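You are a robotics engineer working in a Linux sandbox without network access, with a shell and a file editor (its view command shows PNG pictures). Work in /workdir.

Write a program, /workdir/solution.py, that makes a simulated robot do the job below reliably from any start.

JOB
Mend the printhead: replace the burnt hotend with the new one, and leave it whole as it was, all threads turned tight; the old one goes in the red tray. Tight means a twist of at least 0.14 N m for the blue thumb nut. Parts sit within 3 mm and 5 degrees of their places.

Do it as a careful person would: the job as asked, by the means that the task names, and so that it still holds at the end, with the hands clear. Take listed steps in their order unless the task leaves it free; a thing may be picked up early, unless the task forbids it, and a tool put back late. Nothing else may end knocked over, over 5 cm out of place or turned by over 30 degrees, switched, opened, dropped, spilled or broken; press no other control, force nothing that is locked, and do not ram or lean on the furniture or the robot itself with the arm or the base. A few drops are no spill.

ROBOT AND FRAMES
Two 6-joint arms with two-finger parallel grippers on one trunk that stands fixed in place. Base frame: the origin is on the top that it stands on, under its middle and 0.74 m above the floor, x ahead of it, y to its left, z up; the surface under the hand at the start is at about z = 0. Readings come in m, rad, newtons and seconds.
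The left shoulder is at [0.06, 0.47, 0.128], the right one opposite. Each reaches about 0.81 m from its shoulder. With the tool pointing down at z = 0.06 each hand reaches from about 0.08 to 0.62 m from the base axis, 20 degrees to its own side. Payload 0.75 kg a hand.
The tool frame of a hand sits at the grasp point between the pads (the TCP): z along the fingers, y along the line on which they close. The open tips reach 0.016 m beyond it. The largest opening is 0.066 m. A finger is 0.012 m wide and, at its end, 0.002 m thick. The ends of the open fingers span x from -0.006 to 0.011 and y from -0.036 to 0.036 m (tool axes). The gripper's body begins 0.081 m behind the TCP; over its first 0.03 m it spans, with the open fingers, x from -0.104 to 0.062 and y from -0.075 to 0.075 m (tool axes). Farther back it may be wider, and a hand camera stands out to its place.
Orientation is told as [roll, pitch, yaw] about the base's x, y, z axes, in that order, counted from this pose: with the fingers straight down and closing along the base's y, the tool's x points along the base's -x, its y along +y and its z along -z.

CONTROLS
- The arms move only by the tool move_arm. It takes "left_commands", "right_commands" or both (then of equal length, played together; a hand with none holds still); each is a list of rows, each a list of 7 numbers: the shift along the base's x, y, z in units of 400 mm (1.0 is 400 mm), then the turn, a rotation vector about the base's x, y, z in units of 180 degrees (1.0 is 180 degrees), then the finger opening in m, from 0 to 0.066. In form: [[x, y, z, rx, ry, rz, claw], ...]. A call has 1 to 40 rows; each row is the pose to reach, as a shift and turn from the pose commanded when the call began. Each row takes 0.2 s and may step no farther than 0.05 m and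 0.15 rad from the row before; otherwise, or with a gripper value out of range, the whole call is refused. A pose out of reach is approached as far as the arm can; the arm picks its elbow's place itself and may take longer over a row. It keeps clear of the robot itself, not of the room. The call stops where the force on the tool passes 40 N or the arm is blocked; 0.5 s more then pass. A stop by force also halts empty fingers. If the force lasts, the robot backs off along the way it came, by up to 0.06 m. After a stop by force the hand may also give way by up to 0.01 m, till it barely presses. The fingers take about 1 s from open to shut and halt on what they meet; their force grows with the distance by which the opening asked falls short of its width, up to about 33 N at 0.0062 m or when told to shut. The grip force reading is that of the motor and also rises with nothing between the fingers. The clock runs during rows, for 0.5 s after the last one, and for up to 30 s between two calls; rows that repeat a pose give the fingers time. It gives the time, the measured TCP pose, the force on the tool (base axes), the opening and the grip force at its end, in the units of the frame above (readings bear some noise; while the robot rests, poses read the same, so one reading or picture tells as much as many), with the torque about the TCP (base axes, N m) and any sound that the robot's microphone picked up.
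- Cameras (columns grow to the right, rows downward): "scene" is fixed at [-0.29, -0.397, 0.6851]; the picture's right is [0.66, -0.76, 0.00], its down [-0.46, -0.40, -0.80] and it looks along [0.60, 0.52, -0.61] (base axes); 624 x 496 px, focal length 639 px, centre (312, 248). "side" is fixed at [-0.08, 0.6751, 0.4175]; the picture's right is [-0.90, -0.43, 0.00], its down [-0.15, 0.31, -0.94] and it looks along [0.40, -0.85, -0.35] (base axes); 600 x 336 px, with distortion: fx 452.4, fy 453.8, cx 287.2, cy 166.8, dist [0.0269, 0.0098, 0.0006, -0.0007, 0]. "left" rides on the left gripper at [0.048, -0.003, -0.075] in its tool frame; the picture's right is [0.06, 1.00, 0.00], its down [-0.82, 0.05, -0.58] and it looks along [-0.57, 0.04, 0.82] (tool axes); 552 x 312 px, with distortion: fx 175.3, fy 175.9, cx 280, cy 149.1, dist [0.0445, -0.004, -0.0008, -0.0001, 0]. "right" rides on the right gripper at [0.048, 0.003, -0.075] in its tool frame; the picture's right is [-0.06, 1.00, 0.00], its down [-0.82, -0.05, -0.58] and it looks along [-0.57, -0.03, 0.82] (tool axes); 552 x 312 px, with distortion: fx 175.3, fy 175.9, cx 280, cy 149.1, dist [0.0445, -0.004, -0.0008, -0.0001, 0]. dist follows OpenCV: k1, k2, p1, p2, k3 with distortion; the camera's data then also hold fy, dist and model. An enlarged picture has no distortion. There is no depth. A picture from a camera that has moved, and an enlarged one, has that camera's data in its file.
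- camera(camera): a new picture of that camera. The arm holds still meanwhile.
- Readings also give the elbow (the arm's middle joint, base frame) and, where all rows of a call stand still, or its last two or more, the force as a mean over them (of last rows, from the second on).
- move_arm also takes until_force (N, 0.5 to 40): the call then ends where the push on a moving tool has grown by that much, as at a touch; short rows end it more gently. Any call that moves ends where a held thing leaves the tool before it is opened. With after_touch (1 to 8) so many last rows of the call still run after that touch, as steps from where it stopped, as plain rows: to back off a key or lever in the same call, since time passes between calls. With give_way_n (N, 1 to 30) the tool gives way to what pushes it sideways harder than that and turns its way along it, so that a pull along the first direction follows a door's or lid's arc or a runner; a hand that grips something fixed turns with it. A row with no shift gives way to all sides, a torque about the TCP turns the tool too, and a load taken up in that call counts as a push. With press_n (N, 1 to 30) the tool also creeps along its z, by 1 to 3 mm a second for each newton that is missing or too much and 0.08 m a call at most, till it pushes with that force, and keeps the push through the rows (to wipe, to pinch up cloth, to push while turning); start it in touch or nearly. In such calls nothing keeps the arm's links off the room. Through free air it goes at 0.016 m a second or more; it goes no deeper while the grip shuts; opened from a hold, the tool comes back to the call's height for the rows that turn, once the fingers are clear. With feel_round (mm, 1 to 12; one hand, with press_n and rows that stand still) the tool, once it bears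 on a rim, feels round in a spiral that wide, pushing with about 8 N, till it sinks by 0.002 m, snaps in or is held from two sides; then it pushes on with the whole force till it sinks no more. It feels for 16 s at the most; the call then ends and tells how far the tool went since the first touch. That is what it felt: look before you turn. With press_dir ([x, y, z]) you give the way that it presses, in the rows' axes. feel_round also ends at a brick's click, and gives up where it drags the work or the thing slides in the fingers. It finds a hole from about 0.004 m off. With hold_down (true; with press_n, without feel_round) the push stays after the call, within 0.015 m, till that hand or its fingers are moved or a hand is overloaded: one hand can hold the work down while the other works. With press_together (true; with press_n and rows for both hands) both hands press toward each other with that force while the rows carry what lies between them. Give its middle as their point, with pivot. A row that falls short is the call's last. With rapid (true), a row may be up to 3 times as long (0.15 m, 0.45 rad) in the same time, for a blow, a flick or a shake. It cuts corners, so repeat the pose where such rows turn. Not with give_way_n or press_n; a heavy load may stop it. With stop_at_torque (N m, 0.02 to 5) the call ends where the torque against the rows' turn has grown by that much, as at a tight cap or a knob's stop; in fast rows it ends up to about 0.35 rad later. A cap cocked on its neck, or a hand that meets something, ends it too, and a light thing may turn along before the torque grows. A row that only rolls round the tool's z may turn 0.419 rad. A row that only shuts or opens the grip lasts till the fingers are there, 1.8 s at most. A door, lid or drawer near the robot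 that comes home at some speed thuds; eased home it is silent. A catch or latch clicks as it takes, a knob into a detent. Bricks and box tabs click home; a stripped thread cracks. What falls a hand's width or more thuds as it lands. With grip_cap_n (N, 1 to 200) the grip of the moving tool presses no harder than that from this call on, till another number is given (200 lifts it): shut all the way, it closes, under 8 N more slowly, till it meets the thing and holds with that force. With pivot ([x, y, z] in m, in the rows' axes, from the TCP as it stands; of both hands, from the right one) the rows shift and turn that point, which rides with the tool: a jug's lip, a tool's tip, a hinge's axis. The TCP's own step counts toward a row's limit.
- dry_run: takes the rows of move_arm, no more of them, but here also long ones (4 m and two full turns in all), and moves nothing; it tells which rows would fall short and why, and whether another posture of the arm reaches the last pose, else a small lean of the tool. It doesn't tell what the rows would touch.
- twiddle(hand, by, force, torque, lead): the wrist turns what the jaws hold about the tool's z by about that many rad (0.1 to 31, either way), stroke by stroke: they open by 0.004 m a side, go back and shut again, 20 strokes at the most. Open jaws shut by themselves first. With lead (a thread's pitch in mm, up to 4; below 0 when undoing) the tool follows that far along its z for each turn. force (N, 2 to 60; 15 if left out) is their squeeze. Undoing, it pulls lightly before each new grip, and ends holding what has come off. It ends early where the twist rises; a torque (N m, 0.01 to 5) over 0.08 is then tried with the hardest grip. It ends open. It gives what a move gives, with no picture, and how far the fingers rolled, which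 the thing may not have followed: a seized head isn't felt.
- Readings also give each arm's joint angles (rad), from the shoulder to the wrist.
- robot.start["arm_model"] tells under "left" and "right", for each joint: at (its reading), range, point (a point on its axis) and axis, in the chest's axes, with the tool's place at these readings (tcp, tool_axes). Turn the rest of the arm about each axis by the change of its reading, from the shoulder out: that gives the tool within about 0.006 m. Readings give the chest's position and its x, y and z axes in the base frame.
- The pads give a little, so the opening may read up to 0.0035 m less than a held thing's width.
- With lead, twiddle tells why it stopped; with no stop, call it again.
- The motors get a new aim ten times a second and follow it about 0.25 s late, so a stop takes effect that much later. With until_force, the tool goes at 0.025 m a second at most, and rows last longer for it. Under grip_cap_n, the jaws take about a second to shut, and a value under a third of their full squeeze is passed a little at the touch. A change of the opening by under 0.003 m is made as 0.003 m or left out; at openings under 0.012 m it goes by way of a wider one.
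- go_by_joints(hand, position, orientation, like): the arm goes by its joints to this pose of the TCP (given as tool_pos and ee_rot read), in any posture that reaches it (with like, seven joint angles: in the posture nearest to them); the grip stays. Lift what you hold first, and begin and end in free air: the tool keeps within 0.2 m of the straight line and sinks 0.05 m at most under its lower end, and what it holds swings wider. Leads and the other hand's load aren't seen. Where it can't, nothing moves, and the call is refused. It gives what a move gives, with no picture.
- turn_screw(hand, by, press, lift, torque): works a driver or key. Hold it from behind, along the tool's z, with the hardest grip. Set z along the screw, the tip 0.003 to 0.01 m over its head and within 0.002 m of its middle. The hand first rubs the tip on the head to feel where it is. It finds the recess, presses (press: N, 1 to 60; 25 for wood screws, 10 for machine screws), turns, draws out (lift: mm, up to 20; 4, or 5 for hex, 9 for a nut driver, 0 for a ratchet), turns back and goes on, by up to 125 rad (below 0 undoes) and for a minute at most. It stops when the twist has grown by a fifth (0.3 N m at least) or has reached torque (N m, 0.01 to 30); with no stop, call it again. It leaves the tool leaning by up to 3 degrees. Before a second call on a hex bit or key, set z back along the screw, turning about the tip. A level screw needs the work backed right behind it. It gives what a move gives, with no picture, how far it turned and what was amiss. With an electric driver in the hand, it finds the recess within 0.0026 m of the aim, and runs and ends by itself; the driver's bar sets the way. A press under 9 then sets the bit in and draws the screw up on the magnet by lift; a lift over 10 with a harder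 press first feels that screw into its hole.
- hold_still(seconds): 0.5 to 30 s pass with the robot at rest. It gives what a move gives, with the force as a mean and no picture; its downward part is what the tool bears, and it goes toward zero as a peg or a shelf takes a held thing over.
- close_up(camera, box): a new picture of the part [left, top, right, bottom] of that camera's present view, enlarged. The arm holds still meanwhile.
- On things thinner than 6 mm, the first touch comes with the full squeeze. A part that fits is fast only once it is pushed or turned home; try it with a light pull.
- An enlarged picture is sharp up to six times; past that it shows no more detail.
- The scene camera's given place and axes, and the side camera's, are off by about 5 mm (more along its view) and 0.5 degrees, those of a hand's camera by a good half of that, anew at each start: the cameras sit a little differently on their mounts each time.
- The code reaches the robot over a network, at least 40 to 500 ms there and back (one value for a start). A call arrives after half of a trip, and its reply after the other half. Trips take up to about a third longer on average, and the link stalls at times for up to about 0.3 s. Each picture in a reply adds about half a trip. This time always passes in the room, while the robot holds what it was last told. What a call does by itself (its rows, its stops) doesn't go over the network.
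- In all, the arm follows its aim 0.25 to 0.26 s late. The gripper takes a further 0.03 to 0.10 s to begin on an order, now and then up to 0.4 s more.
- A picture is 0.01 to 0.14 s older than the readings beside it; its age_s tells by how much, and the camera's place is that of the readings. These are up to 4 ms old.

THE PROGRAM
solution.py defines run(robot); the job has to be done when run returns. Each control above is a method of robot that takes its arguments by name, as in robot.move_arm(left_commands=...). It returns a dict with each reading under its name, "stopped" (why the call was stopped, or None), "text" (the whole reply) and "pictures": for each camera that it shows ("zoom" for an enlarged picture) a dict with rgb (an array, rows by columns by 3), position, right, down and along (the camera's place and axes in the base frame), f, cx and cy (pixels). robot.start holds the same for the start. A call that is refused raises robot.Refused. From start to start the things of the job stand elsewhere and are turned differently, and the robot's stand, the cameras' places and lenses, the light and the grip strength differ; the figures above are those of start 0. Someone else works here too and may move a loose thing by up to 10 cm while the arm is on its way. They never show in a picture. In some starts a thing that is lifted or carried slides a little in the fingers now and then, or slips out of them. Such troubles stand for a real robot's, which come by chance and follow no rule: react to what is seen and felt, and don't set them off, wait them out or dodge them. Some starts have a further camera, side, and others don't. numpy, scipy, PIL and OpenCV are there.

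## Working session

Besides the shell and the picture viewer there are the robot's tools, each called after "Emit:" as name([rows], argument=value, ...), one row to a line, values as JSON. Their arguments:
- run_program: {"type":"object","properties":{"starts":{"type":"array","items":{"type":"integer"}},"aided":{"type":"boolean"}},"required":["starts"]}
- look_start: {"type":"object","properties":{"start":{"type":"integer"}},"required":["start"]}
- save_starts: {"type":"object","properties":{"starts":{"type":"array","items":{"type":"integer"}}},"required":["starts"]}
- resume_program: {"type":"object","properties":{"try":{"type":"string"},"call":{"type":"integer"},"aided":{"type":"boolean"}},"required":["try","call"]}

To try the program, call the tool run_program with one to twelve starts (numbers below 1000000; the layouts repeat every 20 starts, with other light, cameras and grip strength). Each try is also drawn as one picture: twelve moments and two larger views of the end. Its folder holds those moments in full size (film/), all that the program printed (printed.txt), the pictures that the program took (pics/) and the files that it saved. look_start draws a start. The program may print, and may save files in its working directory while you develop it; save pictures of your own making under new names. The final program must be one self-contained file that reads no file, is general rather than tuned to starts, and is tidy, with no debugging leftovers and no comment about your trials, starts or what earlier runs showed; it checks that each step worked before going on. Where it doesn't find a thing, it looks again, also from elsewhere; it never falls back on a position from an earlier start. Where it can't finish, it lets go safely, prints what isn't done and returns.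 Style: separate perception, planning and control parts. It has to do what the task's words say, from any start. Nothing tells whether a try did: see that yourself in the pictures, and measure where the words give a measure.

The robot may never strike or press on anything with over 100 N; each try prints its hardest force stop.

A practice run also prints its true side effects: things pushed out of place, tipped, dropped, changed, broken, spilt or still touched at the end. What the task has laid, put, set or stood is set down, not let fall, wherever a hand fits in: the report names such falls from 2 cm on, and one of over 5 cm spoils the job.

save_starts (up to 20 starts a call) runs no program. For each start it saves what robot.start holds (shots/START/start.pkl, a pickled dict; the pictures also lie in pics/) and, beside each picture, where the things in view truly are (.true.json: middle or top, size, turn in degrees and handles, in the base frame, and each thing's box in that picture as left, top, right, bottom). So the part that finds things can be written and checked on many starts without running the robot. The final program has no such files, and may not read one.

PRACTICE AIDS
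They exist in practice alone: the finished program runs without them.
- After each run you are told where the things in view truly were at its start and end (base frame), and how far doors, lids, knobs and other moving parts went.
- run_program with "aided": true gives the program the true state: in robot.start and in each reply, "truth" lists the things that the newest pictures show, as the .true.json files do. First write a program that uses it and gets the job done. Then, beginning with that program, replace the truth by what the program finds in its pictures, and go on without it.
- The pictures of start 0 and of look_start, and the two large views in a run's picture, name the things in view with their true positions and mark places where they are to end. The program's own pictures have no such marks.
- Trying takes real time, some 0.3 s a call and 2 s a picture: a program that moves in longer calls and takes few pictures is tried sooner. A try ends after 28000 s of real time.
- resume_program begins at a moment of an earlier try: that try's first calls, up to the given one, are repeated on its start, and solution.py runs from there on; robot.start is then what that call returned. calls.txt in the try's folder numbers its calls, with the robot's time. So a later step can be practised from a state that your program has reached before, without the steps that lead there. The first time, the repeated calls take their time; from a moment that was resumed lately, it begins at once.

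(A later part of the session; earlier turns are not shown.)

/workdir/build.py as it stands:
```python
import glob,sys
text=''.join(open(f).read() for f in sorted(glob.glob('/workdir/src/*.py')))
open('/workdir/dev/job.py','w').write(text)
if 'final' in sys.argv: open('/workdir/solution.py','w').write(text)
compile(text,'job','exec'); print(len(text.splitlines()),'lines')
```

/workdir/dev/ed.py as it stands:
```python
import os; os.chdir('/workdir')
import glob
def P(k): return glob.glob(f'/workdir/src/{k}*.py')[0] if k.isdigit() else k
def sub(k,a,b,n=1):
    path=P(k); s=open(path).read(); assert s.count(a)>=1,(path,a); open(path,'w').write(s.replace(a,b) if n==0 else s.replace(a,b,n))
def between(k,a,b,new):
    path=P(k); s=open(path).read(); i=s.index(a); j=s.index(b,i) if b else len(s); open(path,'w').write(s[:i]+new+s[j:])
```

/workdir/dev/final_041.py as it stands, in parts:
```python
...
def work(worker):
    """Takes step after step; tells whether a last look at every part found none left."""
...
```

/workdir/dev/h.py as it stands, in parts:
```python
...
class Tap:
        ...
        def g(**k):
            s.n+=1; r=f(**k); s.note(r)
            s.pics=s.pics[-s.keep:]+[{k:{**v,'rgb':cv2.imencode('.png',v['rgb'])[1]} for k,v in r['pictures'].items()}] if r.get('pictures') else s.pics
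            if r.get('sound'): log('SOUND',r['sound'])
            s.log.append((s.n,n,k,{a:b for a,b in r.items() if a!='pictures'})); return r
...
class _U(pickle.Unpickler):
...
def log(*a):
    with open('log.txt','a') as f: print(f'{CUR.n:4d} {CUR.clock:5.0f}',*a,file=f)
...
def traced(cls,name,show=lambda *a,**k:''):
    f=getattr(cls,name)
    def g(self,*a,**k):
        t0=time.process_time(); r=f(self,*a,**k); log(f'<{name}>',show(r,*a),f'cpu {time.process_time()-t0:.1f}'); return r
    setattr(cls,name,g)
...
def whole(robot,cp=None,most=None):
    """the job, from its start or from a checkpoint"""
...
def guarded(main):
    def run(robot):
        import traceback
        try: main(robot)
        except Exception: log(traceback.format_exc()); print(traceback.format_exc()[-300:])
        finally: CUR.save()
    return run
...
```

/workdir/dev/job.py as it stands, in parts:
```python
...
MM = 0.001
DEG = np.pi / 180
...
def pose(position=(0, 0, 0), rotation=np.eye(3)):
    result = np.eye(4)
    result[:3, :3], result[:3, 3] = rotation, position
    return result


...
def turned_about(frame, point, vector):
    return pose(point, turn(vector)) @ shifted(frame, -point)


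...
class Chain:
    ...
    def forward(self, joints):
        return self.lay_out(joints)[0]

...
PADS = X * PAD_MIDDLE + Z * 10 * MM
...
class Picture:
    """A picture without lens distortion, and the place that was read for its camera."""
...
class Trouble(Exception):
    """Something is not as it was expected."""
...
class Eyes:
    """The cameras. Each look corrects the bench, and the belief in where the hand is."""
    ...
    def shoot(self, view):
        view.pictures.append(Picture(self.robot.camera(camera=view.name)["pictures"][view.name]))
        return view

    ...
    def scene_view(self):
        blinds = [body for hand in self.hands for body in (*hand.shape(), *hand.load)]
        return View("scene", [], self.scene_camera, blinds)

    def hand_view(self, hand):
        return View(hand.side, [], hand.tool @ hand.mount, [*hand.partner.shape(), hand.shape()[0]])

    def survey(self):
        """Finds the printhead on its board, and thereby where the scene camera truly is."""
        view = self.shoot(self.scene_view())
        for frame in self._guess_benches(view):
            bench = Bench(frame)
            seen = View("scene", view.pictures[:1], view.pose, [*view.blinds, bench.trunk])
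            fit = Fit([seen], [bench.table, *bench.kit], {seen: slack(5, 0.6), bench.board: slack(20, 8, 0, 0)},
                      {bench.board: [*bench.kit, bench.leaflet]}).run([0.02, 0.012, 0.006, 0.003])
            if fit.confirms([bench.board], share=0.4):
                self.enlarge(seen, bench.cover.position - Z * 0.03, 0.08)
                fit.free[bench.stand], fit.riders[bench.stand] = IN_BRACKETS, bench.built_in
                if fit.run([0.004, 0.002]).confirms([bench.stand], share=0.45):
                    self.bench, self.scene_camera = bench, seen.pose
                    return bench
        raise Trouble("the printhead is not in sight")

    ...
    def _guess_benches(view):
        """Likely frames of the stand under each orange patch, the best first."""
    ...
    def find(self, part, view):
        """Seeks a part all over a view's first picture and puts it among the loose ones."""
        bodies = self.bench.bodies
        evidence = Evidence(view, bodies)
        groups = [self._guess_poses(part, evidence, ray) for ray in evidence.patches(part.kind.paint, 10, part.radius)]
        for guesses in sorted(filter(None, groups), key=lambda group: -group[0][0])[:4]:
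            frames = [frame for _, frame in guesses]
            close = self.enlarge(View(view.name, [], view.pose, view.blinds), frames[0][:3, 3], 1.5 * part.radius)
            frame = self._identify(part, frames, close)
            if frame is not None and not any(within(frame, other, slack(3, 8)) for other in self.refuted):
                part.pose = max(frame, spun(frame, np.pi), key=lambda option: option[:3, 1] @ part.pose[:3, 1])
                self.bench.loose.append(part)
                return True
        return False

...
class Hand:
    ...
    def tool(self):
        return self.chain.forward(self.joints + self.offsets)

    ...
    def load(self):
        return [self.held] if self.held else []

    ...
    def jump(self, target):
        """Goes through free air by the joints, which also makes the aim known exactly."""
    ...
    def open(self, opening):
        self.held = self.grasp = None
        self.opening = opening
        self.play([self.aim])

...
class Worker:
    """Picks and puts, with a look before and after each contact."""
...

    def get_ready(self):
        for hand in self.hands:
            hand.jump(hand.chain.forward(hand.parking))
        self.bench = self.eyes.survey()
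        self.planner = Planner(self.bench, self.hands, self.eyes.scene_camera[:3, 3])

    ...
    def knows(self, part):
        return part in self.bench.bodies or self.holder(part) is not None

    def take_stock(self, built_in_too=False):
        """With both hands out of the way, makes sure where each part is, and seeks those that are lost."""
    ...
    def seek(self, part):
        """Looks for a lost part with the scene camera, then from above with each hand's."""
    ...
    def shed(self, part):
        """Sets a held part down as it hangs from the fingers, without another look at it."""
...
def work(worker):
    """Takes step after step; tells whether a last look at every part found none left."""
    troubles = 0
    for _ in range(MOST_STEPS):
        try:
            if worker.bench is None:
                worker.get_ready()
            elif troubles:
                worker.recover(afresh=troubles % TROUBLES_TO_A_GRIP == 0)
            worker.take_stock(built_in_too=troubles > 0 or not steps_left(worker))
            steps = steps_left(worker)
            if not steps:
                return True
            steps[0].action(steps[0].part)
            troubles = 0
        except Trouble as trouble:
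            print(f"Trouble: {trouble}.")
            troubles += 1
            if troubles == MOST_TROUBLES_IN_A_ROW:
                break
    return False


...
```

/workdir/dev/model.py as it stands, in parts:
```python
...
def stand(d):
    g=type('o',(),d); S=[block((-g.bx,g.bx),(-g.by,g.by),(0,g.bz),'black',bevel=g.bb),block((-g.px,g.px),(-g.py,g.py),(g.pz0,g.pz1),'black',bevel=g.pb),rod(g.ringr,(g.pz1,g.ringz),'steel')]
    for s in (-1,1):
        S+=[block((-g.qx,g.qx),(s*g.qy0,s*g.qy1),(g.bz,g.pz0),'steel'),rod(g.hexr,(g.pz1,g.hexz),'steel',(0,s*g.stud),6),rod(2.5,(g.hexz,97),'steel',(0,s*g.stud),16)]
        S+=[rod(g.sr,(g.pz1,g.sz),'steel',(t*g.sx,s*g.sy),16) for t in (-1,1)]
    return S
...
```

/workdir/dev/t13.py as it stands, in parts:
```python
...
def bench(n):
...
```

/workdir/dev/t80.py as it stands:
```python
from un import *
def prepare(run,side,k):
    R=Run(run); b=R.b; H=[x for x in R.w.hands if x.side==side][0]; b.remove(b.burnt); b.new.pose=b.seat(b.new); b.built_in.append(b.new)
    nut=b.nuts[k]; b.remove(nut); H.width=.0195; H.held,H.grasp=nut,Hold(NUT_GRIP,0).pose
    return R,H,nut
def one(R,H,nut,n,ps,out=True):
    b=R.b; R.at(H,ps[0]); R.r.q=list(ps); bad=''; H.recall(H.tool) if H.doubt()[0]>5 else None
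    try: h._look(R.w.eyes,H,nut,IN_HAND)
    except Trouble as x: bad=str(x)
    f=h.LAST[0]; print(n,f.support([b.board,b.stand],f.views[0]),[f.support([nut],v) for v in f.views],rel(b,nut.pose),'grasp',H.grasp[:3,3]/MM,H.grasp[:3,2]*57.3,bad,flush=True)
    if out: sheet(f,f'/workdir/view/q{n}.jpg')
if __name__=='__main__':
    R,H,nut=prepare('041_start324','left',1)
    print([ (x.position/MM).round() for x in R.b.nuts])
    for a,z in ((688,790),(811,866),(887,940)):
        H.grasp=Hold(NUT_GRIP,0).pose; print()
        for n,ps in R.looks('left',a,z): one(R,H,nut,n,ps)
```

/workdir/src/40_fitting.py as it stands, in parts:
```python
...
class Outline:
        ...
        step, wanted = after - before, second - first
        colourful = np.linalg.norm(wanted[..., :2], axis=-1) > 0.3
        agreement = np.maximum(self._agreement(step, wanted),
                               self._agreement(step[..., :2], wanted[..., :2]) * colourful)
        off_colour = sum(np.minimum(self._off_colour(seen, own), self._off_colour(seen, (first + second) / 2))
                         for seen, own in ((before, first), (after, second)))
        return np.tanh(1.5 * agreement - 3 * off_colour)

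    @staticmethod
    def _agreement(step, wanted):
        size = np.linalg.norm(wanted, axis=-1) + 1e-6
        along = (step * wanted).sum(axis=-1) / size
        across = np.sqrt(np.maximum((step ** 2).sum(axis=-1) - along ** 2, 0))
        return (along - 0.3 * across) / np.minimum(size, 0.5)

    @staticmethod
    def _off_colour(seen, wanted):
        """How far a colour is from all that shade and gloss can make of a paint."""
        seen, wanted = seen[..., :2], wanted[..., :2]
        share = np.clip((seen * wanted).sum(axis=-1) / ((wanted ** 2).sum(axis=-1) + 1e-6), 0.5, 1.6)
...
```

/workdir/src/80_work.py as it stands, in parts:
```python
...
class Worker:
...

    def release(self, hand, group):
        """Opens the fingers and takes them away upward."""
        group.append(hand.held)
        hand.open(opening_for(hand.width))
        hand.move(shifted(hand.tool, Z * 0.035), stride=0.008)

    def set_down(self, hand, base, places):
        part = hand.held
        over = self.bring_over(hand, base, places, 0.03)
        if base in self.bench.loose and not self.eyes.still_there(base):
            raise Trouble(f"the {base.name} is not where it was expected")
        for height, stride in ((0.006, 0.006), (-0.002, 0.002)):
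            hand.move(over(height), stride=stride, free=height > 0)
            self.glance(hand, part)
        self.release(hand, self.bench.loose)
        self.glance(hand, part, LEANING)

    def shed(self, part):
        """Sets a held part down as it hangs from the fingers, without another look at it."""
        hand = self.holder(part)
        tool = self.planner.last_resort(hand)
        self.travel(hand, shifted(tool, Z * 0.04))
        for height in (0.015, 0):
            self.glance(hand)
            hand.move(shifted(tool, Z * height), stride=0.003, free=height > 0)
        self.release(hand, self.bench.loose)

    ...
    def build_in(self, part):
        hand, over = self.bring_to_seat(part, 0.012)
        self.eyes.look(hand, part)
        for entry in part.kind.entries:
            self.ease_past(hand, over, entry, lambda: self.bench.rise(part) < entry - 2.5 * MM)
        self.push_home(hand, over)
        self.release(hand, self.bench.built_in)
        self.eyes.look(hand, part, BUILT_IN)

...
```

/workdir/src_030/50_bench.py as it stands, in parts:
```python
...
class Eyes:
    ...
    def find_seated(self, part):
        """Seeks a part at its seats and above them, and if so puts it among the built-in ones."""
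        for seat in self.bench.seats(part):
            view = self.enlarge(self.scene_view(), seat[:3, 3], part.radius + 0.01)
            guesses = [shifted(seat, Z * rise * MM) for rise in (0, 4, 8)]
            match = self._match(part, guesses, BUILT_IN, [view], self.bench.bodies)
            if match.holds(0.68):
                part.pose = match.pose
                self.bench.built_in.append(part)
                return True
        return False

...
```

Emit:
run_program(starts=[324,329,323], aided=true)

```text
start 324: the program ran to its end; ended at 1513 s after 1013 calls; force stops 0; side effects: none; picture: runs/043_start324/film.png
truly, at the start (base frame, m): new hotend middle [0.22, 0.076, 0.023], turned -7.0 degrees; orange fan cover middle [0.285, -0.03, 0.087], turned -90.0 degrees; blue thumb nut middle [0.285, 0.008, 0.108], turned -90.0 degrees; blue thumb nut middle [0.285, -0.068, 0.108], turned -90.0 degrees; burnt hotend middle [0.285, -0.03, 0.074], turned -90.0 degrees; head scrap top [0.27, -0.235, 0.016], turned -90.0 degrees; red tray middle [0.27, -0.235, 0.024], turned -90.0 degrees; printhead middle [0.285, -0.03, 0.06], turned -90.0 degrees; printhead kit board middle [0.3, -0.03, 0.019], turned -90.0 degrees; leaflet middle [0.574, -0.145, 0.133], turned -88.0 degrees; blue cloth middle [0.314, 0.415, 0.023], its own corners [[0.237, 0.438, 0.001], [0.244, 0.326, 0.007], [0.391, 0.449, 0.001], [0.298, 0.476, 0.018]], 21% lying open
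truly, at the end (base frame, m): new hotend middle [0.286, -0.031, 0.074], turned 166.0 degrees; orange fan cover middle [0.286, -0.031, 0.087], turned -90.0 degrees; blue thumb nut middle [0.286, 0.007, 0.108], turned 103.0 degrees; blue thumb nut middle [0.286, -0.069, 0.108], turned -26.0 degrees; burnt hotend middle [0.277, -0.234, 0.027], turned -1.0 degrees; head scrap top [0.27, -0.235, 0.016], turned -90.0 degrees; blue cloth middle [0.314, 0.415, 0.023], its own corners [[0.237, 0.438, 0.001], [0.244, 0.326, 0.007], [0.391, 0.449, 0.001], [0.298, 0.476, 0.018]], 21% lying open; red tray middle [0.27, -0.235, 0.024], turned -90.0 degrees
Trouble: the arm stopped: stopped in row 7 (left hand): the held thing left the tool; the commanded pose is now the measured one.
Trouble: injected.
Trouble: injected.
Trouble: injected.
Trouble: injected.
Trouble: the thumb nut does not lie as it seemed to.
Trouble: the thumb nut does not lie as it seemed to.
The hotend is replaced, the cover is on and both nuts are tight.

start 329: the program ran to its end; ended at 318 s after 231 calls; force stops 0; side effects: none; picture: runs/043_start329/film.png
truly, at the start (base frame, m): new hotend middle [0.146, 0.18, 0.023], turned 122.0 degrees; orange fan cover middle [0.235, 0.07, 0.087], turned -90.0 degrees; blue thumb nut middle [0.235, 0.108, 0.108], turned -90.0 degrees; blue thumb nut middle [0.235, 0.032, 0.108], turned -90.0 degrees; burnt hotend middle [0.235, 0.07, 0.074], turned -90.0 degrees; head scrap top [0.22, -0.135, 0.016], turned -90.0 degrees; printhead middle [0.235, 0.07, 0.06], turned -90.0 degrees; printhead kit board middle [0.25, 0.07, 0.019], turned -90.0 degrees; red tray middle [0.22, -0.135, 0.024], turned -90.0 degrees; leaflet middle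 [0.525, 0.011, 0.133], turned -86.0 degrees; blue cloth middle [0.264, 0.515, 0.023], its own corners [[0.187, 0.538, 0.001], [0.194, 0.426, 0.007], [0.341, 0.549, 0.001], [0.248, 0.576, 0.018]], 21% lying open
truly, at the end (base frame, m): new hotend middle [0.146, 0.18, 0.023], turned 122.0 degrees; orange fan cover middle [0.235, 0.07, 0.088], turned -90.0 degrees; blue thumb nut middle [0.235, 0.108, 0.108], turned -90.0 degrees; blue thumb nut middle [0.302, 0.178, 0.019], turned 67.0 degrees; burnt hotend middle [0.235, 0.07, 0.074], turned -90.0 degrees; head scrap top [0.22, -0.135, 0.016], turned -90.0 degrees; blue cloth middle [0.264, 0.515, 0.023], its own corners [[0.187, 0.538, 0.001], [0.194, 0.426, 0.007], [0.341, 0.549, 0.001], [0.248, 0.576, 0.018]], 21% lying open; leaflet middle [0.544, -0.85, 0.333], turned -90.0 degrees
Trouble: injected.
Trouble: injected.
Trouble: injected.
Trouble: injected.
Trouble: injected.
Trouble: injected.
Trouble: injected.
Trouble: injected.
Trouble: injected.
Trouble: injected.
Trouble: injected.
Trouble: injected.
Trouble: injected.
Trouble: injected.
Not done: take off the thumb nut; take off the fan cover; lay the burnt hotend in the tray; fit the new hotend; screw a thumb nut tight; screw a thumb nut tight

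start 323: the program ran to its end; ended at 827 s after 377 calls; force stops 0; side effects: none; picture: runs/043_start323/film.png
truly, at the start (base frame, m): new hotend middle [0.18, 0.147, 0.023], turned 121.0 degrees; orange fan cover middle [0.235, -0.03, 0.087], turned -90.0 degrees; blue thumb nut middle [0.235, 0.008, 0.108], turned -90.0 degrees; blue thumb nut middle [0.235, -0.068, 0.108], turned -90.0 degrees; burnt hotend middle [0.235, -0.03, 0.074], turned -90.0 degrees; head scrap top [0.22, -0.235, 0.016], turned -90.0 degrees; red tray middle [0.22, -0.235, 0.024], turned -90.0 degrees; leaflet middle [0.506, 0.024, 0.133], turned -88.0 degrees; printhead middle [0.235, -0.03, 0.06], turned -90.0 degrees; printhead kit board middle [0.25, -0.03, 0.019], turned -90.0 degrees; blue cloth middle [0.264, 0.415, 0.023], its own corners [[0.187, 0.438, 0.001], [0.194, 0.326, 0.007], [0.341, 0.449, 0.001], [0.248, 0.476, 0.018]], 21% lying open
truly, at the end (base frame, m): new hotend middle [0.18, 0.146, 0.023], turned 121.0 degrees; orange fan cover middle [0.297, 0.084, 0.027], turned 60.0 degrees; blue thumb nut middle [0.314, -0.162, 0.019], turned -76.0 degrees; blue thumb nut middle [0.278, -0.138, 0.019], turned -141.0 degrees; burnt hotend middle [0.235, -0.03, 0.074], turned -90.0 degrees; head scrap top [0.22, -0.235, 0.016], turned -90.0 degrees; blue cloth middle [0.264, 0.415, 0.023], its own corners [[0.187, 0.438, 0.001], [0.194, 0.326, 0.007], [0.341, 0.449, 0.001], [0.248, 0.476, 0.018]], 21% lying open; red tray middle [0.22, -0.235, 0.024], turned -90.0 degrees; leaflet middle [0.544, -0.95, 0.333], turned -90.0 degrees
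Trouble: injected.
Trouble: injected.
Trouble: injected.
Trouble: injected.
Trouble: injected.
Trouble: injected.
Trouble: injected.
Trouble: injected.
Trouble: injected.
Trouble: injected.
Trouble: injected.
Trouble: injected.
Trouble: injected.
Trouble: injected.
Not done: lay the burnt hotend in the tray; fit the new hotend; fit the fan cover; screw a thumb nut tight; screw a thumb nut tight
```

```bash
cd /workdir; cp dev/final_041.py solution.py; grep -v " look " runs/043_start324/log.txt | cut -c1-210
```

```text
   4     4 <find_seated> tray False cpu 0.0
   6     4 <find> tray scene True [ 270.8 -226.1   12. ] [ 0.  -0.  57.3] cpu 2.4
   6     4 <find_seated> new hotend False cpu 0.0
   8     4 <find> new hotend scene True [218.1  84.5  22.9] [ -6.4 -56.9  -0. ] cpu 2.3
   8     4 == put_aside thumb nut
   8     4 <reach> right thumb nut lean 0 wrist az -100 cam up open 34
 103   156 <shed>  cpu 2.6
 107   162 == put_aside thumb nut
 107   162 <reach> left thumb nut lean 0 wrist az -101 cam down open 34
 216   317 == put_aside fan cover
 216   317 <reach> right fan cover lean 15 wrist az -90 cam up open 66
 238   402 <shed>  cpu 17.3
 244   407 <gone> fan cover
 245   407 <find_seated> fan cover False cpu 0.2
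 247   407 <find> fan cover scene True [ 366.4 -196.5   26.5] [ 0.  -0.  57.3] cpu 2.7
 247   407 == scrap burnt hotend
 247   407 <reach> right burnt hotend lean 55 wrist az -90 cam up open 36
 289   471 == build_in new hotend
 289   471 <reach> left new hotend lean 5 wrist az 84 cam up open 36
 305   522 TROUBLE the arm stopped: stopped in row 7 (left hand): the held thing left the tool; the commanded pose is now the measured one
 311   531 <recover>  cpu 0.4
 317   531 <find_seated> new hotend False cpu 0.1
 319   531 <find> new hotend scene True [220.  112.5  22.9] [14.9 55.3  0. ] cpu 3.8
 319   531 == build_in new hotend
 319   531 <reach> left new hotend lean 5 wrist az 75 cam up open 30
 352   596 <lay_anew>  cpu 26.0
 359   604 <reach> left new hotend lean 50 wrist az 91 cam down open 36
 374   624 TROUBLE injected
 380   630 <recover>  cpu 1.3
 386   634 == build_in new hotend
 386   634 TROUBLE injected
 392   637 <recover>  cpu 1.0
 398   641 == build_in new hotend
 398   641 TROUBLE injected
 420   673 <lay_anew>  cpu 13.7
 422   673 <recover>  cpu 14.7
 429   682 == build_in new hotend
 429   682 <reach> left new hotend lean 49 wrist az 91 cam down open 36
 445   704 TROUBLE injected
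 451   709 <recover>  cpu 1.3
 457   713 == build_in new hotend
 543   808 == build_in fan cover
 543   808 <reach> right fan cover lean 0 wrist az -73 cam up open 66
 594   875 == screw_on thumb nut
 594   875 <reach> right thumb nut lean 5 wrist az 152 cam down open 34
 603   918 TROUBLE the thumb nut does not lie as it seemed to
 606   926 <recover>  cpu 0.5
 612   926 == screw_on thumb nut
 612   926 <reach> right thumb nut lean 26 wrist az -23 cam down open 34
 617   971 TROUBLE the thumb nut does not lie as it seemed to
 621   985 <recover>  cpu 0.6
 627   985 == screw_on thumb nut
 627   985 <reach> right thumb nut lean 13 wrist az 157 cam up open 34
 661  1084 <lay_anew>  cpu 64.0
 666  1091 <reach> right thumb nut lean 0 wrist az 90 cam down open 34
 748  1188 <wind> 1.5 fr 0.07 7 7 7 7 -> 0.00
 759  1203 <wind> 1.5 fr 0.07 9 5 6 7 -> 0.02
 769  1217 <wind> 1.5 fr 0.07 10 5 7 12 -> 0.06
 780  1232 <wind> 1.5 fr 0.06 13 9 6 6 -> 0.06
 810  1262 <wind> 0.25 fr 0.07 10 10 6 8 11 6 8 7 10 8 8 6 5 7 8 7 8 4 8 9 11 9 11 8 -> 0.04
 828  1281 <wind> 0.25 fr 0.06 8 7 9 9 10 7 9 11 10 29 27 33 -> 0.26
 835  1288 <wind> 0.12 fr 0.06 33 -> 0.27
 840  1298 == screw_on thumb nut
 840  1298 <reach> left thumb nut lean 0 wrist az 135 cam down open 34
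 918  1395 <wind> 1.5 fr 0.08 7 13 11 5 -> 0.06
 936  1418 <wind> 1.5 fr 0.08 10 11 9 8 -> 0.03
 954  1442 <wind> 1.5 fr 0.07 10 8 9 9 -> 0.03
 965  1457 <wind> 1.5 fr 0.07 12 9 11 8 -> 0.05
 977  1473 <wind> 1.5 fr 0.07 10 11 10 9 -> 0.04
 995  1493 <wind> 0.25 fr 0.07 9 10 10 8 9 9 11 11 17 29 36 -> 0.28
1005  1503 <wind> 0.12 fr 0.07 34 -> 0.27
```

```bash
cd /workdir; tail -n 14 runs/043_start329/log.txt | cut -c1-200; tail -n 14 runs/043_start323/log.txt | cut -c1-200
```

```text
 199   256 <recover>  cpu 1.2
 205   261 == put_aside thumb nut
 205   261 TROUBLE injected
 209   268 look l bench (283, 306) corr 0.2 | thumb nut [(85, 89), (9, 9)] at [  1.7 -30.3 131.6] z[-0.1 -1.7 57.3] T[  1 -30 132] y109 t2 tool [ 4.2  0.  12.9] w19.4 cpu 0.8
 209   268 TROUBLE injected
 213   277 look l bench (286, 308) corr 0.1 | thumb nut [(86, 90), (8, 8)] at [  1.8 -30.2 131.9] z[-0.1 -1.7 57.3] T[  1 -30 132] y109 t2 tool [ 4.2  0.  13. ] w19.4 cpu 0.7
 215   277 <recover>  cpu 1.1
 221   282 == put_aside thumb nut
 221   282 TROUBLE injected
 222   288 TROUBLE injected
 225   300 look l bench (130, 132) corr 2.2 w19.4 cpu 0.4
 227   304 look l bench (80, 82) corr 1.1 w19.4 cpu 0.1
 230   310 <shed>  cpu 1.3
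 231   318 <let_go>  cpu 6.9
 343   665 <recover>  cpu 1.4
 349   668 == put_aside fan cover
 349   668 TROUBLE injected
 353   700 look l bench (259, 275) corr 0.1 | fan cover [(309, 317), (177, 184)] at [  8.8  11.1 140. ] z[ 0.6 -1.  57.3] T[  9  11 140] y-91 t1 tool [1.8 0.1 9.7] w53.1 cpu 1.0
 353   700 TROUBLE injected
 357   725 look l bench (254, 272) corr 0.2 | fan cover [(306, 313), (180, 187)] at [  9.4  10.9 139.8] z[ 0.6 -0.9 57.3] T[ 10  11 139] y-91 t1 tool [1.8 0.2 9.7] w53.1 cpu 1.0
 359   725 <recover>  cpu 1.3
 365   728 == put_aside fan cover
 365   728 TROUBLE injected
 366   759 TROUBLE injected
 370   810 look l bench (148, 172) corr 2.3 w53.1 cpu 0.1
 372   812 look l bench (149, 182) corr 0.5 w53.1 cpu 0.2
 375   817 <shed>  cpu 17.2
 377   827 <let_go>  cpu 40.4
```

```bash
cd /workdir/dev; export OMP_NUM_THREADS=1 OPENBLAS_NUM_THREADS=1
python3 - <<'E'
from ed import *
sub('80','''        """Sets a held part down as it hangs from the fingers, without another look at it."""
''','''        """Sets a held part down as it hangs from the fingers, unseen; it then counts as lost."""
''')
sub('80','''free=height > 0)
        self.release(hand, self.bench.loose)

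    def put_aside''','''free=height > 0)
        self.release(hand)

    def put_aside''')
sub('80','''    def release(self, hand, group):
        """Opens the fingers and takes them away upward."""
        group.append(hand.held)
''','''    @staticmethod
    def release(hand):
        """Opens the fingers and takes them away upward."""
''')
sub('80','''        self.release(hand, self.bench.loose)
''','''        self.bench.loose.append(part)
        self.release(hand)
''')
sub('80','''        self.release(hand, self.bench.built_in)
''','''        self.bench.built_in.append(part)
        self.release(hand)
''')
E
cd ..; python3 build.py; grep -n "release(" -B2 -A2 src/80_work.py; sed -n 1,40p src/10_geometry.py; grep -n "class Evidence" -A62 src/40_fitting.py; ls shots
```

```text
2126 lines
221-
222-    @staticmethod
223:    def release(hand):
224-        """Opens the fingers and takes them away upward."""
225-        hand.open(opening_for(hand.width))
--
235-            self.glance(hand, part)
236-        self.bench.loose.append(part)
237:        self.release(hand)
238-        self.glance(hand, part, LEANING)
239-
--
246-            self.glance(hand)
247-            hand.move(shifted(tool, Z * height), stride=0.003, free=height > 0)
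248:        self.release(hand)
249-
250-    def put_aside(self, part):
--
302-        self.push_home(hand, over)
303-        self.bench.built_in.append(part)
304:        self.release(hand)
305-        self.eyes.look(hand, part, BUILT_IN)
306-
"""Mends a printhead: nuts and fan cover off, burnt hotend into the tray, new one in, cover on, nuts tight.

Perception fits the known shapes to the pictures, and so keeps a belief of where the parts and the hands are.
Planning chooses hand, grip, place and route in that belief. Control moves by sight, and looks after each contact.
The next step always follows from the belief, so a part that slips or is moved is sought and taken up again.
"""

import contextlib
import functools
import itertools
from collections import namedtuple

import cv2
import numpy as np
from scipy.spatial import ConvexHull
from scipy.spatial.transform import Rotation

MM = 0.001
DEG = np.pi / 180
X, Y, Z = np.eye(3)


# ======================================================================================
# Geometry: poses are 4 x 4 matrices, lengths are metres
# ======================================================================================

def unit(v):
    return np.asarray(v, float) / np.linalg.norm(v)


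def turn(vector):
    return Rotation.from_rotvec(np.array(vector, float)).as_matrix()


def turn_vector(rotation):
    return Rotation.from_matrix(np.array(rotation)).as_rotvec()


def angle_between(a, b):
    return float(np.arccos(np.clip(unit(a) @ unit(b), -1, 1)))
307:class Evidence:
308-    """For each pixel, how much better each paint explains it than a known scene does."""
309-
310-    STRIDE = 2
311-    SPREAD = np.array([0.16, 0.16, 0.28])
312-
313-    def __init__(self, view, scene):
314-        self.view, self.picture = view, view.pictures[0]
315-        colours = self.picture.smooth[::self.STRIDE, ::self.STRIDE]
316-        self.pixels = np.indices(colours.shape[:2])[::-1].transpose(1, 2, 0) * self.STRIDE
317-        rays = self.picture.rays(view.pose, self.pixels.reshape(-1, 2))
318-        self.ranges, paints, _ = (values.reshape(colours.shape[:2])
319-                                  for values in cast([*scene, *view.blinds], view.position, rays))
320-        board = colours[paints == PAINT["board"]]
321-        if len(board) > 200:
322-            colours = colours * (PAINTS["board"] / np.median(board, axis=0))
323-        offsets = (tones(colours) - PAINT_TONES[:, None, None]) / (self.SPREAD * self._leeway())
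324-        self.match = np.exp(-0.5 * (offsets ** 2).sum(axis=-1))
325-        known = np.take_along_axis(self.match, paints[None], axis=0)
326-        self.gain = (self.match - np.maximum(known, 0.25)) * ~np.isin(paints, (PAINT["robot"], PAINT["nothing"]))
327-
328-    @staticmethod
329-    def _leeway():
330-        """Strong colours vary more with the light than greys do."""
331-        strength = np.linalg.norm(PAINT_TONES[:, :2], axis=1)
332-        return (1 + strength[:, None] * [1, 1, 0.3])[:, None, None]
333-
334-    def patches(self, paint, most, radius):
335-        """The rays to the largest unexplained patches of a paint that a ball of that radius could hold."""
336-        mask = cv2.morphologyEx((self.gain[PAINT[paint]] > 0.1).astype(np.uint8), cv2.MORPH_CLOSE, np.ones((2, 2)))
337-        _, _, stats, middles = cv2.connectedComponentsWithStats(mask)
338-        areas, middles = stats[1:, cv2.CC_STAT_AREA], middles[1:]
339-        ranges = self.ranges[tuple(middles.astype(int).T[::-1])]
340-        greatest = 3 * np.pi * (radius / ranges * self.picture.focal[0] / self.STRIDE) ** 2
341-        largest = [k for k in np.argsort(-areas) if 5 <= areas[k] <= greatest[k]][:most]
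342-        return self.picture.rays(self.view.pose, middles[largest] * self.STRIDE)
343-
344-    def rate(self, bodies, middle, radius, shifts, paint="nothing"):
345-        """For each shift, the area (m^2) that bodies would explain within radius of middle.
346-
347-        What is left of the paint round about counts against them.
348-        """
349-        eye, across = self.view.position, np.linspace(-radius, radius, 25)
350-        axes = swing(Z, middle - eye)[:, :2]
351-        rays = middle - eye + np.array(list(itertools.product(across, across))) @ axes.T
352-        rays /= np.linalg.norm(rays, axis=1, keepdims=True)
353-        ranges, paints, owners = cast(bodies, eye, rays)
354-        hit = owners >= 0
355-        ranges[~hit], paints[~hit] = np.linalg.norm(middle - eye), PAINT[paint]
356-        pixels, _ = self.picture.project(self.view.pose, eye + rays * ranges[:, None] + shifts[:, None])
357-        column, row = np.moveaxis(np.clip(pixels, 0, self.picture.size - 1).astype(int) // self.STRIDE, -1, 0)
358-        gain = self.gain[paints, row, column] * self.picture.shows(pixels)
359-        explained = gain * (hit & (ranges < self.ranges[row, column] + 5 * MM))
360-        left_over = np.maximum(gain, 0) * ~hit * (paint != "nothing")
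361-        return (explained - 0.5 * left_over).sum(axis=1) * (across[1] - across[0]) ** 2
0
1
10
11
12
13
14
15
16
17
18
19
2
3
317
324
329
4
5
6
7
8
9
```

```bash
cd /workdir/dev; export OMP_NUM_THREADS=1 OPENBLAS_NUM_THREADS=1
cat > t88.py <<'E'
import h; from h import *
import json,glob
from multiprocessing import Pool
class R:
    Refused=Exception
    def __init__(s,start): s.start=start
def one(n):
    st=pickle.load(open(f'/workdir/shots/{n}/start.pkl','rb')); w=Worker(Tap(R(st))); e=w.eyes; out=[]
    T=json.load(open(glob.glob(f'/workdir/shots/{n}/pics/*scene.true.json')[0])); T=T if isinstance(T,list) else T['things']
    t=[x for x in T if x['name']=='printhead'][0]; c=np.array(t['centre'])
    for H in w.hands:
        v=e.hand_view(H); v.pictures.append(Picture(st['pictures'][H.side])); t0=time.time()
        G=e._guess_benches(v)
        out.append(H.side[0]+': '+' '.join('%.0f/%.0f'%(np.linalg.norm(g[:2,3]-c[:2])/MM,np.degrees(np.arctan2(g[1,0],g[0,0]))) for g in G[:5])+' %.0fs'%(time.time()-t0))
    return f'{n} '+' | '.join(out)
if __name__=='__main__':
    with Pool(2) as Q:
        for r in Q.imap(one,range(20)): print(r,flush=True)
E
timeout 500 python3 t88.py
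```

```text
0 l: 6/0 9/10 6/180 6/-10 9/-170 2s | r: 19/0 19/-10 19/170 19/180 17/10 4s
1 l: 9/0 9/180 5/-10 9/10 6/170 1s | r: 8/0 8/10 8/180 8/-170 12/-10 3s
2 l: 32/0 39/-10 44/10 39/-20 37/170 2s | r: 39/180 78/0 85/180 78/-10 34/-10 3s
3 l: 43/180 93/180 91/10 91/-10 94/0 2s | r:  0s
4 l: 12/0 12/10 16/-10 12/180 29/10 2s | r: 9/0 9/10 9/-10 9/180 9/20 3s
5 l: 6/180 6/0 9/-170 9/10 13/170 1s | r: 7/0 7/180 9/-170 7/10 9/170 2s
6 l: 19/0 22/10 22/-170 19/180 19/20 1s | r: 17/0 17/180 17/-10 17/10 17/170 3s
7 l: 11/0 11/10 11/-10 11/180 11/-170 3s | r: 10/10 8/0 8/180 3/-10 10/0 2s
8 l: 8/0 8/180 8/10 8/-170 1/-10 1s | r: 20/180 26/170 30/-20 26/160 26/-10 2s
9 l: 42/0 44/180 44/10 42/170 44/-170 1s | r: 257/100 233/120 245/110 257/90 257/-90 2s
10 l: 9/0 9/180 9/10 13/-10 9/170 2s | r: 19/0 19/180 13/10 19/-170 19/-10 2s
11 l: 35/180 35/170 86/180 86/-10 34/10 2s | r: 67/180 67/-170 67/170 67/10 67/-160 3s
12 l: 8/0 10/0 8/10 8/-10 8/180 2s | r: 24/0 21/10 19/180 19/-10 19/-170 2s
13 l: 238/-120 238/60 248/80 238/70 236/-40 1s | r: 53/180 57/170 61/160 53/-170 80/150 1s
14 l: 10/0 13/10 10/180 13/-170 13/-10 3s | r: 4/0 6/-10 4/180 4/10 6/170 4s
15 l: 35/180 46/170 35/-170 35/-10 46/10 2s | r: 73/180 73/-170 73/170 85/160 73/-10 2s
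16 l: 9/0 9/-10 9/180 13/10 21/0 4s | r: 13/0 13/-10 13/180 13/170 13/10 4s
17 l: 247/120 247/20 247/30 247/130 247/-60 1s | r: 16/0 16/-10 16/180 19/10 16/170 2s
18 l: 17/0 17/180 17/-10 17/170 15/10 2s | r: 5/0 5/180 5/-10 5/10 5/170 4s
19 l: 25/0 25/180 25/-10 25/10 31/170 1s | r: 12/0 16/170 16/-10 14/180 14/10 2s
```

```bash
cd /workdir/dev; export OMP_NUM_THREADS=1 OPENBLAS_NUM_THREADS=1
python3 - <<'E'
from ed import *
sub('50','''    def survey(self):
        """Finds the printhead on its board, and thereby where the scene camera truly is."""
        view = self.shoot(self.scene_view())
        for frame in self._guess_benches(view):
''','''    def survey(self, hint=None):
        """Finds the printhead on its board, and thereby where the scene camera truly is.

        hint is a view from elsewhere that tells where to seek.
        """
        view = self.shoot(self.scene_view())
        for frame in self._guess_benches(hint or view):
''')
sub('80','''    def get_ready(self):
        for hand in self.hands:
            hand.jump(hand.chain.forward(hand.parking))
        self.bench = self.eyes.survey()
''','''    def get_ready(self, failures):
        """Parks the hands and finds the printhead; after a failure, they take turns to look out for it first."""
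        scout, hint = self.hands[failures % 2], None
        if failures:
            scout.jump(scout.chain.forward(scout.home))
            hint = self.eyes.shoot(self.eyes.hand_view(scout))
        for hand in self.hands:
            hand.jump(hand.chain.forward(hand.parking))
        self.bench = self.eyes.survey(hint)
''')
sub('90','worker.get_ready()','worker.get_ready(troubles)')
E
cd ..; python3 build.py; grep -n "^class View" -A12 src/*.py
cat > solution.py <<'E'
import sys; sys.path.insert(0,'/workdir/dev')
from h import *
def main(robot):
    n=int(os.getcwd().split('start')[-1]); traced(Worker,'shed'); traced(Worker,'let_go')
    _s=Eyes.survey; _down=Worker.set_down; count=[0,0]
    def s(self,hint=None):
        count[0]+=1
        if count[0]<=1+n%2: raise Trouble('injected survey')
        b=_s(self,hint); log('survey',hint.name,b.stand.position/MM,b.stand.pose[:2,0]); return b
    Eyes.survey=s
    def down(self,hand,base,places):
        p=hand.held; hand.grasp=turned_about(hand.grasp,PADS,X*25*DEG); p.pose=hand.tool@hand.grasp
        self.shed(p); self.take_stock(); log('now',self.knows(p),p.position/MM,p.axis*57.3); job.MOST_TROUBLES_IN_A_ROW=-1; raise SystemExit
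    Worker.set_down=down
    try: whole(robot)
    except SystemExit: pass
run=guarded(main)
E
```

```text
2134 lines
src/40_fitting.py:56:class View:
src/40_fitting.py-57-    """Pictures from one place of a camera; the blinds are bodies that only hide things from it."""
src/40_fitting.py-58-
src/40_fitting.py-59-    def __init__(self, name, pictures, camera, blinds=()):
src/40_fitting.py-60-        self.name, self.pictures, self.pose, self.blinds = name, pictures, np.array(camera), list(blinds)
src/40_fitting.py-61-
src/40_fitting.py-62-    @property
src/40_fitting.py-63-    def position(self):
src/40_fitting.py-64-        return self.pose[:3, 3].copy()
src/40_fitting.py-65-
src/40_fitting.py-66-
src/40_fitting.py-67-class Outline:
src/40_fitting.py-68-    """Points on the bodies' visible edges in one picture, and where the picture has them."""
```

Emit:
run_program(starts=[313,302], aided=true)

```text
start 313: the program ran to its end; ended at 202 s after 122 calls; force stops 0; side effects: none; picture: runs/044_start313/film.png
truly, at the start (base frame, m): new hotend middle [0.028, 0.231, 0.011], turned -10.0 degrees; orange fan cover middle [0.235, 0.02, 0.087], turned -90.0 degrees; blue thumb nut middle [0.235, 0.058, 0.108], turned -90.0 degrees; blue thumb nut middle [0.235, -0.018, 0.108], turned -90.0 degrees; burnt hotend middle [0.235, 0.02, 0.074], turned -90.0 degrees; head scrap top [0.22, -0.185, 0.016], turned -90.0 degrees; printhead middle [0.235, 0.02, 0.06], turned -90.0 degrees; red tray middle [0.22, -0.185, 0.024], turned -90.0 degrees; printhead kit board middle [0.25, 0.02, 0.019], turned -90.0 degrees; leaflet middle [0.53, 0.011, 0.133], turned -95.0 degrees; blue cloth middle [0.264, 0.465, 0.023], its own corners [[0.187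, 0.489, 0.001], [0.194, 0.376, 0.007], [0.341, 0.499, 0.001], [0.248, 0.526, 0.018]], 21% lying open
truly, at the end (base frame, m): new hotend middle [0.028, 0.231, 0.011], turned -10.0 degrees; orange fan cover middle [0.235, 0.02, 0.088], turned -90.0 degrees; blue thumb nut middle [0.235, 0.058, 0.108], turned -90.0 degrees; blue thumb nut middle [0.277, -0.086, 0.019], turned -133.0 degrees; burnt hotend middle [0.235, 0.02, 0.074], turned -90.0 degrees; head scrap top [0.22, -0.185, 0.016], turned -90.0 degrees; blue cloth middle [0.264, 0.465, 0.023], its own corners [[0.187, 0.489, 0.001], [0.194, 0.376, 0.007], [0.341, 0.499, 0.001], [0.248, 0.526, 0.018]], 21% lying open; leaflet middle [0.544, -0.9, 0.333], turned -90.0 degrees
Trouble: injected survey.
Trouble: injected survey.

start 302: the program ran to its end; ended at 158 s after 106 calls; force stops 0; side effects: none; picture: runs/044_start302/film.png
truly, at the start (base frame, m): new hotend middle [0.207, -0.023, 0.025], turned 17.0 degrees; orange fan cover middle [0.235, 0.07, 0.087], turned -90.0 degrees; blue thumb nut middle [0.235, 0.108, 0.108], turned -90.0 degrees; blue thumb nut middle [0.235, 0.032, 0.108], turned -90.0 degrees; burnt hotend middle [0.235, 0.07, 0.074], turned -90.0 degrees; head scrap top [0.22, -0.135, 0.016], turned -90.0 degrees; printhead middle [0.235, 0.07, 0.06], turned -90.0 degrees; red tray middle [0.22, -0.135, 0.024], turned -90.0 degrees; leaflet middle [0.52, 0.005, 0.133], turned -77.0 degrees; printhead kit board middle [0.25, 0.07, 0.019], turned -90.0 degrees; blue cloth middle [0.264, 0.515, 0.023], its own corners [[0.187, 0.539, 0.001], [0.194, 0.426, 0.007], [0.341, 0.549, 0.001], [0.248, 0.576, 0.018]], 21% lying open
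truly, at the end (base frame, m): new hotend middle [0.207, -0.023, 0.025], turned 17.0 degrees; orange fan cover middle [0.235, 0.07, 0.088], turned -90.0 degrees; blue thumb nut middle [0.235, 0.108, 0.108], turned -90.0 degrees; blue thumb nut middle [0.228, 0.177, 0.019], turned 64.0 degrees; burnt hotend middle [0.235, 0.07, 0.074], turned -90.0 degrees; head scrap top [0.22, -0.135, 0.016], turned -90.0 degrees; blue cloth middle [0.264, 0.515, 0.023], its own corners [[0.187, 0.539, 0.001], [0.194, 0.426, 0.007], [0.341, 0.549, 0.001], [0.248, 0.576, 0.018]], 21% lying open; leaflet middle [0.544, -0.85, 0.333], turned -90.0 degrees
Trouble: injected survey.
```

```bash
cd /workdir; export OMP_NUM_THREADS=1 OPENBLAS_NUM_THREADS=1; for d in runs/044_*; do grep -v " look " $d/log.txt | cut -c1-160; echo; done
python3 build.py final; cp solution.py dev/final_045.py; rm -rf src_045; cp -r src src_045; awk 'length>120{print FILENAME": "FNR}' solution.py; python3 -m pyflakes solution.py 2>&1 | head; diff dev/final_041.py solution.py; cd dev; python3 t80.py 2>&1 | awk '{print $1, $(NF-7),$(NF-6),$(NF-5),$(NF-4),$(NF-3),$(NF-2),$(NF-1),$NF}' | tail -n 32 | cut -c1-70
```

```text
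   2     4 TROUBLE injected survey
   8    10 survey right [233.   70.6  12. ] [1. 0.]
  12    10 <find_seated> tray False cpu 0.0
  14    10 <find> tray scene True [ 217.9 -134.6   12. ] [ 0.  -0.  57.3] cpu 3.2
  14    10 <find_seated> new hotend False cpu 0.0
  16    10 <find> new hotend scene True [205.3 -22.4  22.9] [ 16.6 -54.8  -0. ] cpu 2.7
  16    10 == put_aside thumb nut
  16    10 <reach> left thumb nut lean 0 wrist az 132 cam up open 34
 100   149 <shed>  cpu 2.2
 104   154 <find_seated> thumb nut False cpu 0.1
 106   154 <find> thumb nut scene True [226.2 177.6  18.5] [-0.   0.  57.3] cpu 2.8
 106   154 now True [226.2 177.6  18.5] [-0.   0.  57.3]

   2     5 TROUBLE injected survey
   6    11 TROUBLE injected survey
  12    18 survey left [239.   18.8  12. ] [ 1. -0.]
  16    18 <find_seated> tray False cpu 0.0
  18    18 <find> tray scene True [ 222.9 -186.3   12. ] [ 0.   0.  57.3] cpu 1.8
  18    18 <find_seated> new hotend False cpu 0.0
  20    18 <find> new hotend scene True [ 33.6 231.9  10.9] [10.8 56.3 -0. ] cpu 1.8
  20    18 == put_aside thumb nut
  20    18 <reach> right thumb nut lean 0 wrist az -120 cam up open 34
 116   189 <shed>  cpu 2.7
 120   196 <find_seated> thumb nut False cpu 0.1
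 122   196 <find> thumb nut scene True [280.  -88.   18.5] [-0.  -0.  57.3] cpu 3.2
 122   196 now True [280.  -88.   18.5] [-0.  -0.  57.3]

2134 lines
python3.13: No module named pyflakes
808a809,813
>     def overrules(self, belief):
>         """Whether it is better than the match of what was believed: by far, if that one fits tolerably."""
>         lead = self.good / max(self.total, 1) - belief.good / max(belief.total, 1)
>         return self.merit > belief.merit and (lead > 0.2 or not belief.holds(0.6))
> 
990,991c995,999
<     def survey(self):
<         """Finds the printhead on its board, and thereby where the scene camera truly is."""
---
>     def survey(self, hint=None):
>         """Finds the printhead on its board, and thereby where the scene camera truly is.
> 
>         hint is a view from elsewhere that tells where to seek.
>         """
993c1001
<         for frame in self._guess_benches(view):
---
>         for frame in self._guess_benches(hint or view):
1189c1197
<         return other.pose if other.merit > best.merit + 8 * best.holds(0.55) else best.pose
---
>         return other.pose if other.overrules(best) else best.pose
1363c1371
<         then any others. Last come places for it as it is turned now, and as it hangs from fingers that point down.
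---
>         then any others. Last come places for it as it is turned now.
1372,1374c1380,1392
<         hanging = [FINGERS_DOWN @ hand.grasp[:3, :3] for hand in self.hands if hand.held is part]
<         for rotation in (part.pose[:3, :3], *hanging):
<             yield self.free_places(part, rotation, most=16)
---
>         yield self.free_places(part, part.pose[:3, :3], most=16)
> 
>     def last_resort(self, hand):
>         """A pose with the fingers down in which a load just reaches some free spot, however it is held."""
>         part, openings = hand.held, (hand.width, opening_for(hand.width))
>         for _, place in self.free_places(part, FINGERS_DOWN @ hand.grasp[:3, :3], most=16):
>             for yaw in YAWS if part.stands_round(place) else [0]:
>                 tool = turned_about(place @ inverse(hand.grasp), place[:3, 3], Z * yaw)
>                 tool = shifted(tool, Z * (part.at(place).bottom - hand.bottom(tool)))
>                 joints = hand.chain.posture(tool)
>                 if self.strain(hand, tool, 1) < np.inf and self.room(hand, joints, openings, []) > -2 * MM:
>                     return tool
>         raise Trouble(f"there is no free place for the {part.name}")
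1641c1659,1664
<     def get_ready(self):
---
>     def get_ready(self, failures):
>         """Parks the hands and finds the printhead; after a failure, they take turns to look out for it first."""
>         scout, hint = self.hands[failures % 2], None
>         if failures:
>             scout.jump(scout.chain.forward(scout.home))
>             hint = self.eyes.shoot(self.eyes.hand_view(scout))
1644c1667
<         self.bench = self.eyes.survey()
---
>         self.bench = self.eyes.survey(hint)
1809c1832,1834
<         raise Trouble(f"neither hand can move the {part.name}")
---
>         if not self.holder(part):
>             raise Trouble(f"neither hand can move the {part.name}")
>         self.shed(part)
1837c1862,1863
<     def release(self, hand, group):
---
>     @staticmethod
>     def release(hand):
1839d1864
<         group.append(hand.held)
1851c1876,1877
<         self.release(hand, self.bench.loose)
---
>         self.bench.loose.append(part)
>         self.release(hand)
1853a1880,1889
>     def shed(self, part):
>         """Sets a held part down as it hangs from the fingers, unseen; it then counts as lost."""
>         hand = self.holder(part)
>         tool = self.planner.last_resort(hand)
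>         self.travel(hand, shifted(tool, Z * 0.04))
>         for height in (0.015, 0):
>             self.glance(hand)
>             hand.move(shifted(tool, Z * height), stride=0.003, free=height > 0)
>         self.release(hand)
> 
1907c1943,1944
<         self.release(hand, self.bench.built_in)
---
>         self.bench.built_in.append(part)
>         self.release(hand)
2009c2046
<         """Takes a hand up and away, with its load; one that can't be made out is laid down."""
---
>         """Takes a hand up and away, with its load."""
2015,2016d2051
<         if hand.held and not self.glance(hand, hand.held):
<             self.lay_anew(hand.held)
2018c2053,2054
<     def recover(self):
---
>     def recover(self, afresh):
>         """Backs off, and lays down a load that can't be made out or is to be taken afresh."""
2020a2057,2058
>             if hand.held and (not self.glance(hand, hand.held) or afresh):
>                 self.lay_anew(hand.held)
2024c2062
<         """Sets down what is held, where that can still be done, and takes the hands away."""
---
>         """Sets down what is held, as neatly as can still be done, and takes the hands away."""
2026,2028c2064,2068
<             with contextlib.suppress(Trouble):
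<                 if hand.held:
<                     self.lay_anew(hand.held)
---
>             for put_down in (self.lay_anew, self.shed, self.shed):
>                 with contextlib.suppress(Trouble):
>                     self.back_off(hand)
>                     if hand.held:
>                         put_down(hand.held)
2038,2039c2078,2080
< MOST_STEPS = 32
< MOST_TROUBLES_IN_A_ROW = 10
---
> MOST_STEPS = 40
> MOST_TROUBLES_IN_A_ROW = 14
> TROUBLES_TO_A_GRIP = 4
2067c2108
<                 worker.get_ready()
---
>                 worker.get_ready(troubles)
2069c2110
<                 worker.recover()
---
>                 worker.recover(afresh=troubles % TROUBLES_TO_A_GRIP == 0)awk: cmd. line:1: (FILENAME=- FNR=1) fatal: attempt to access field -1
```

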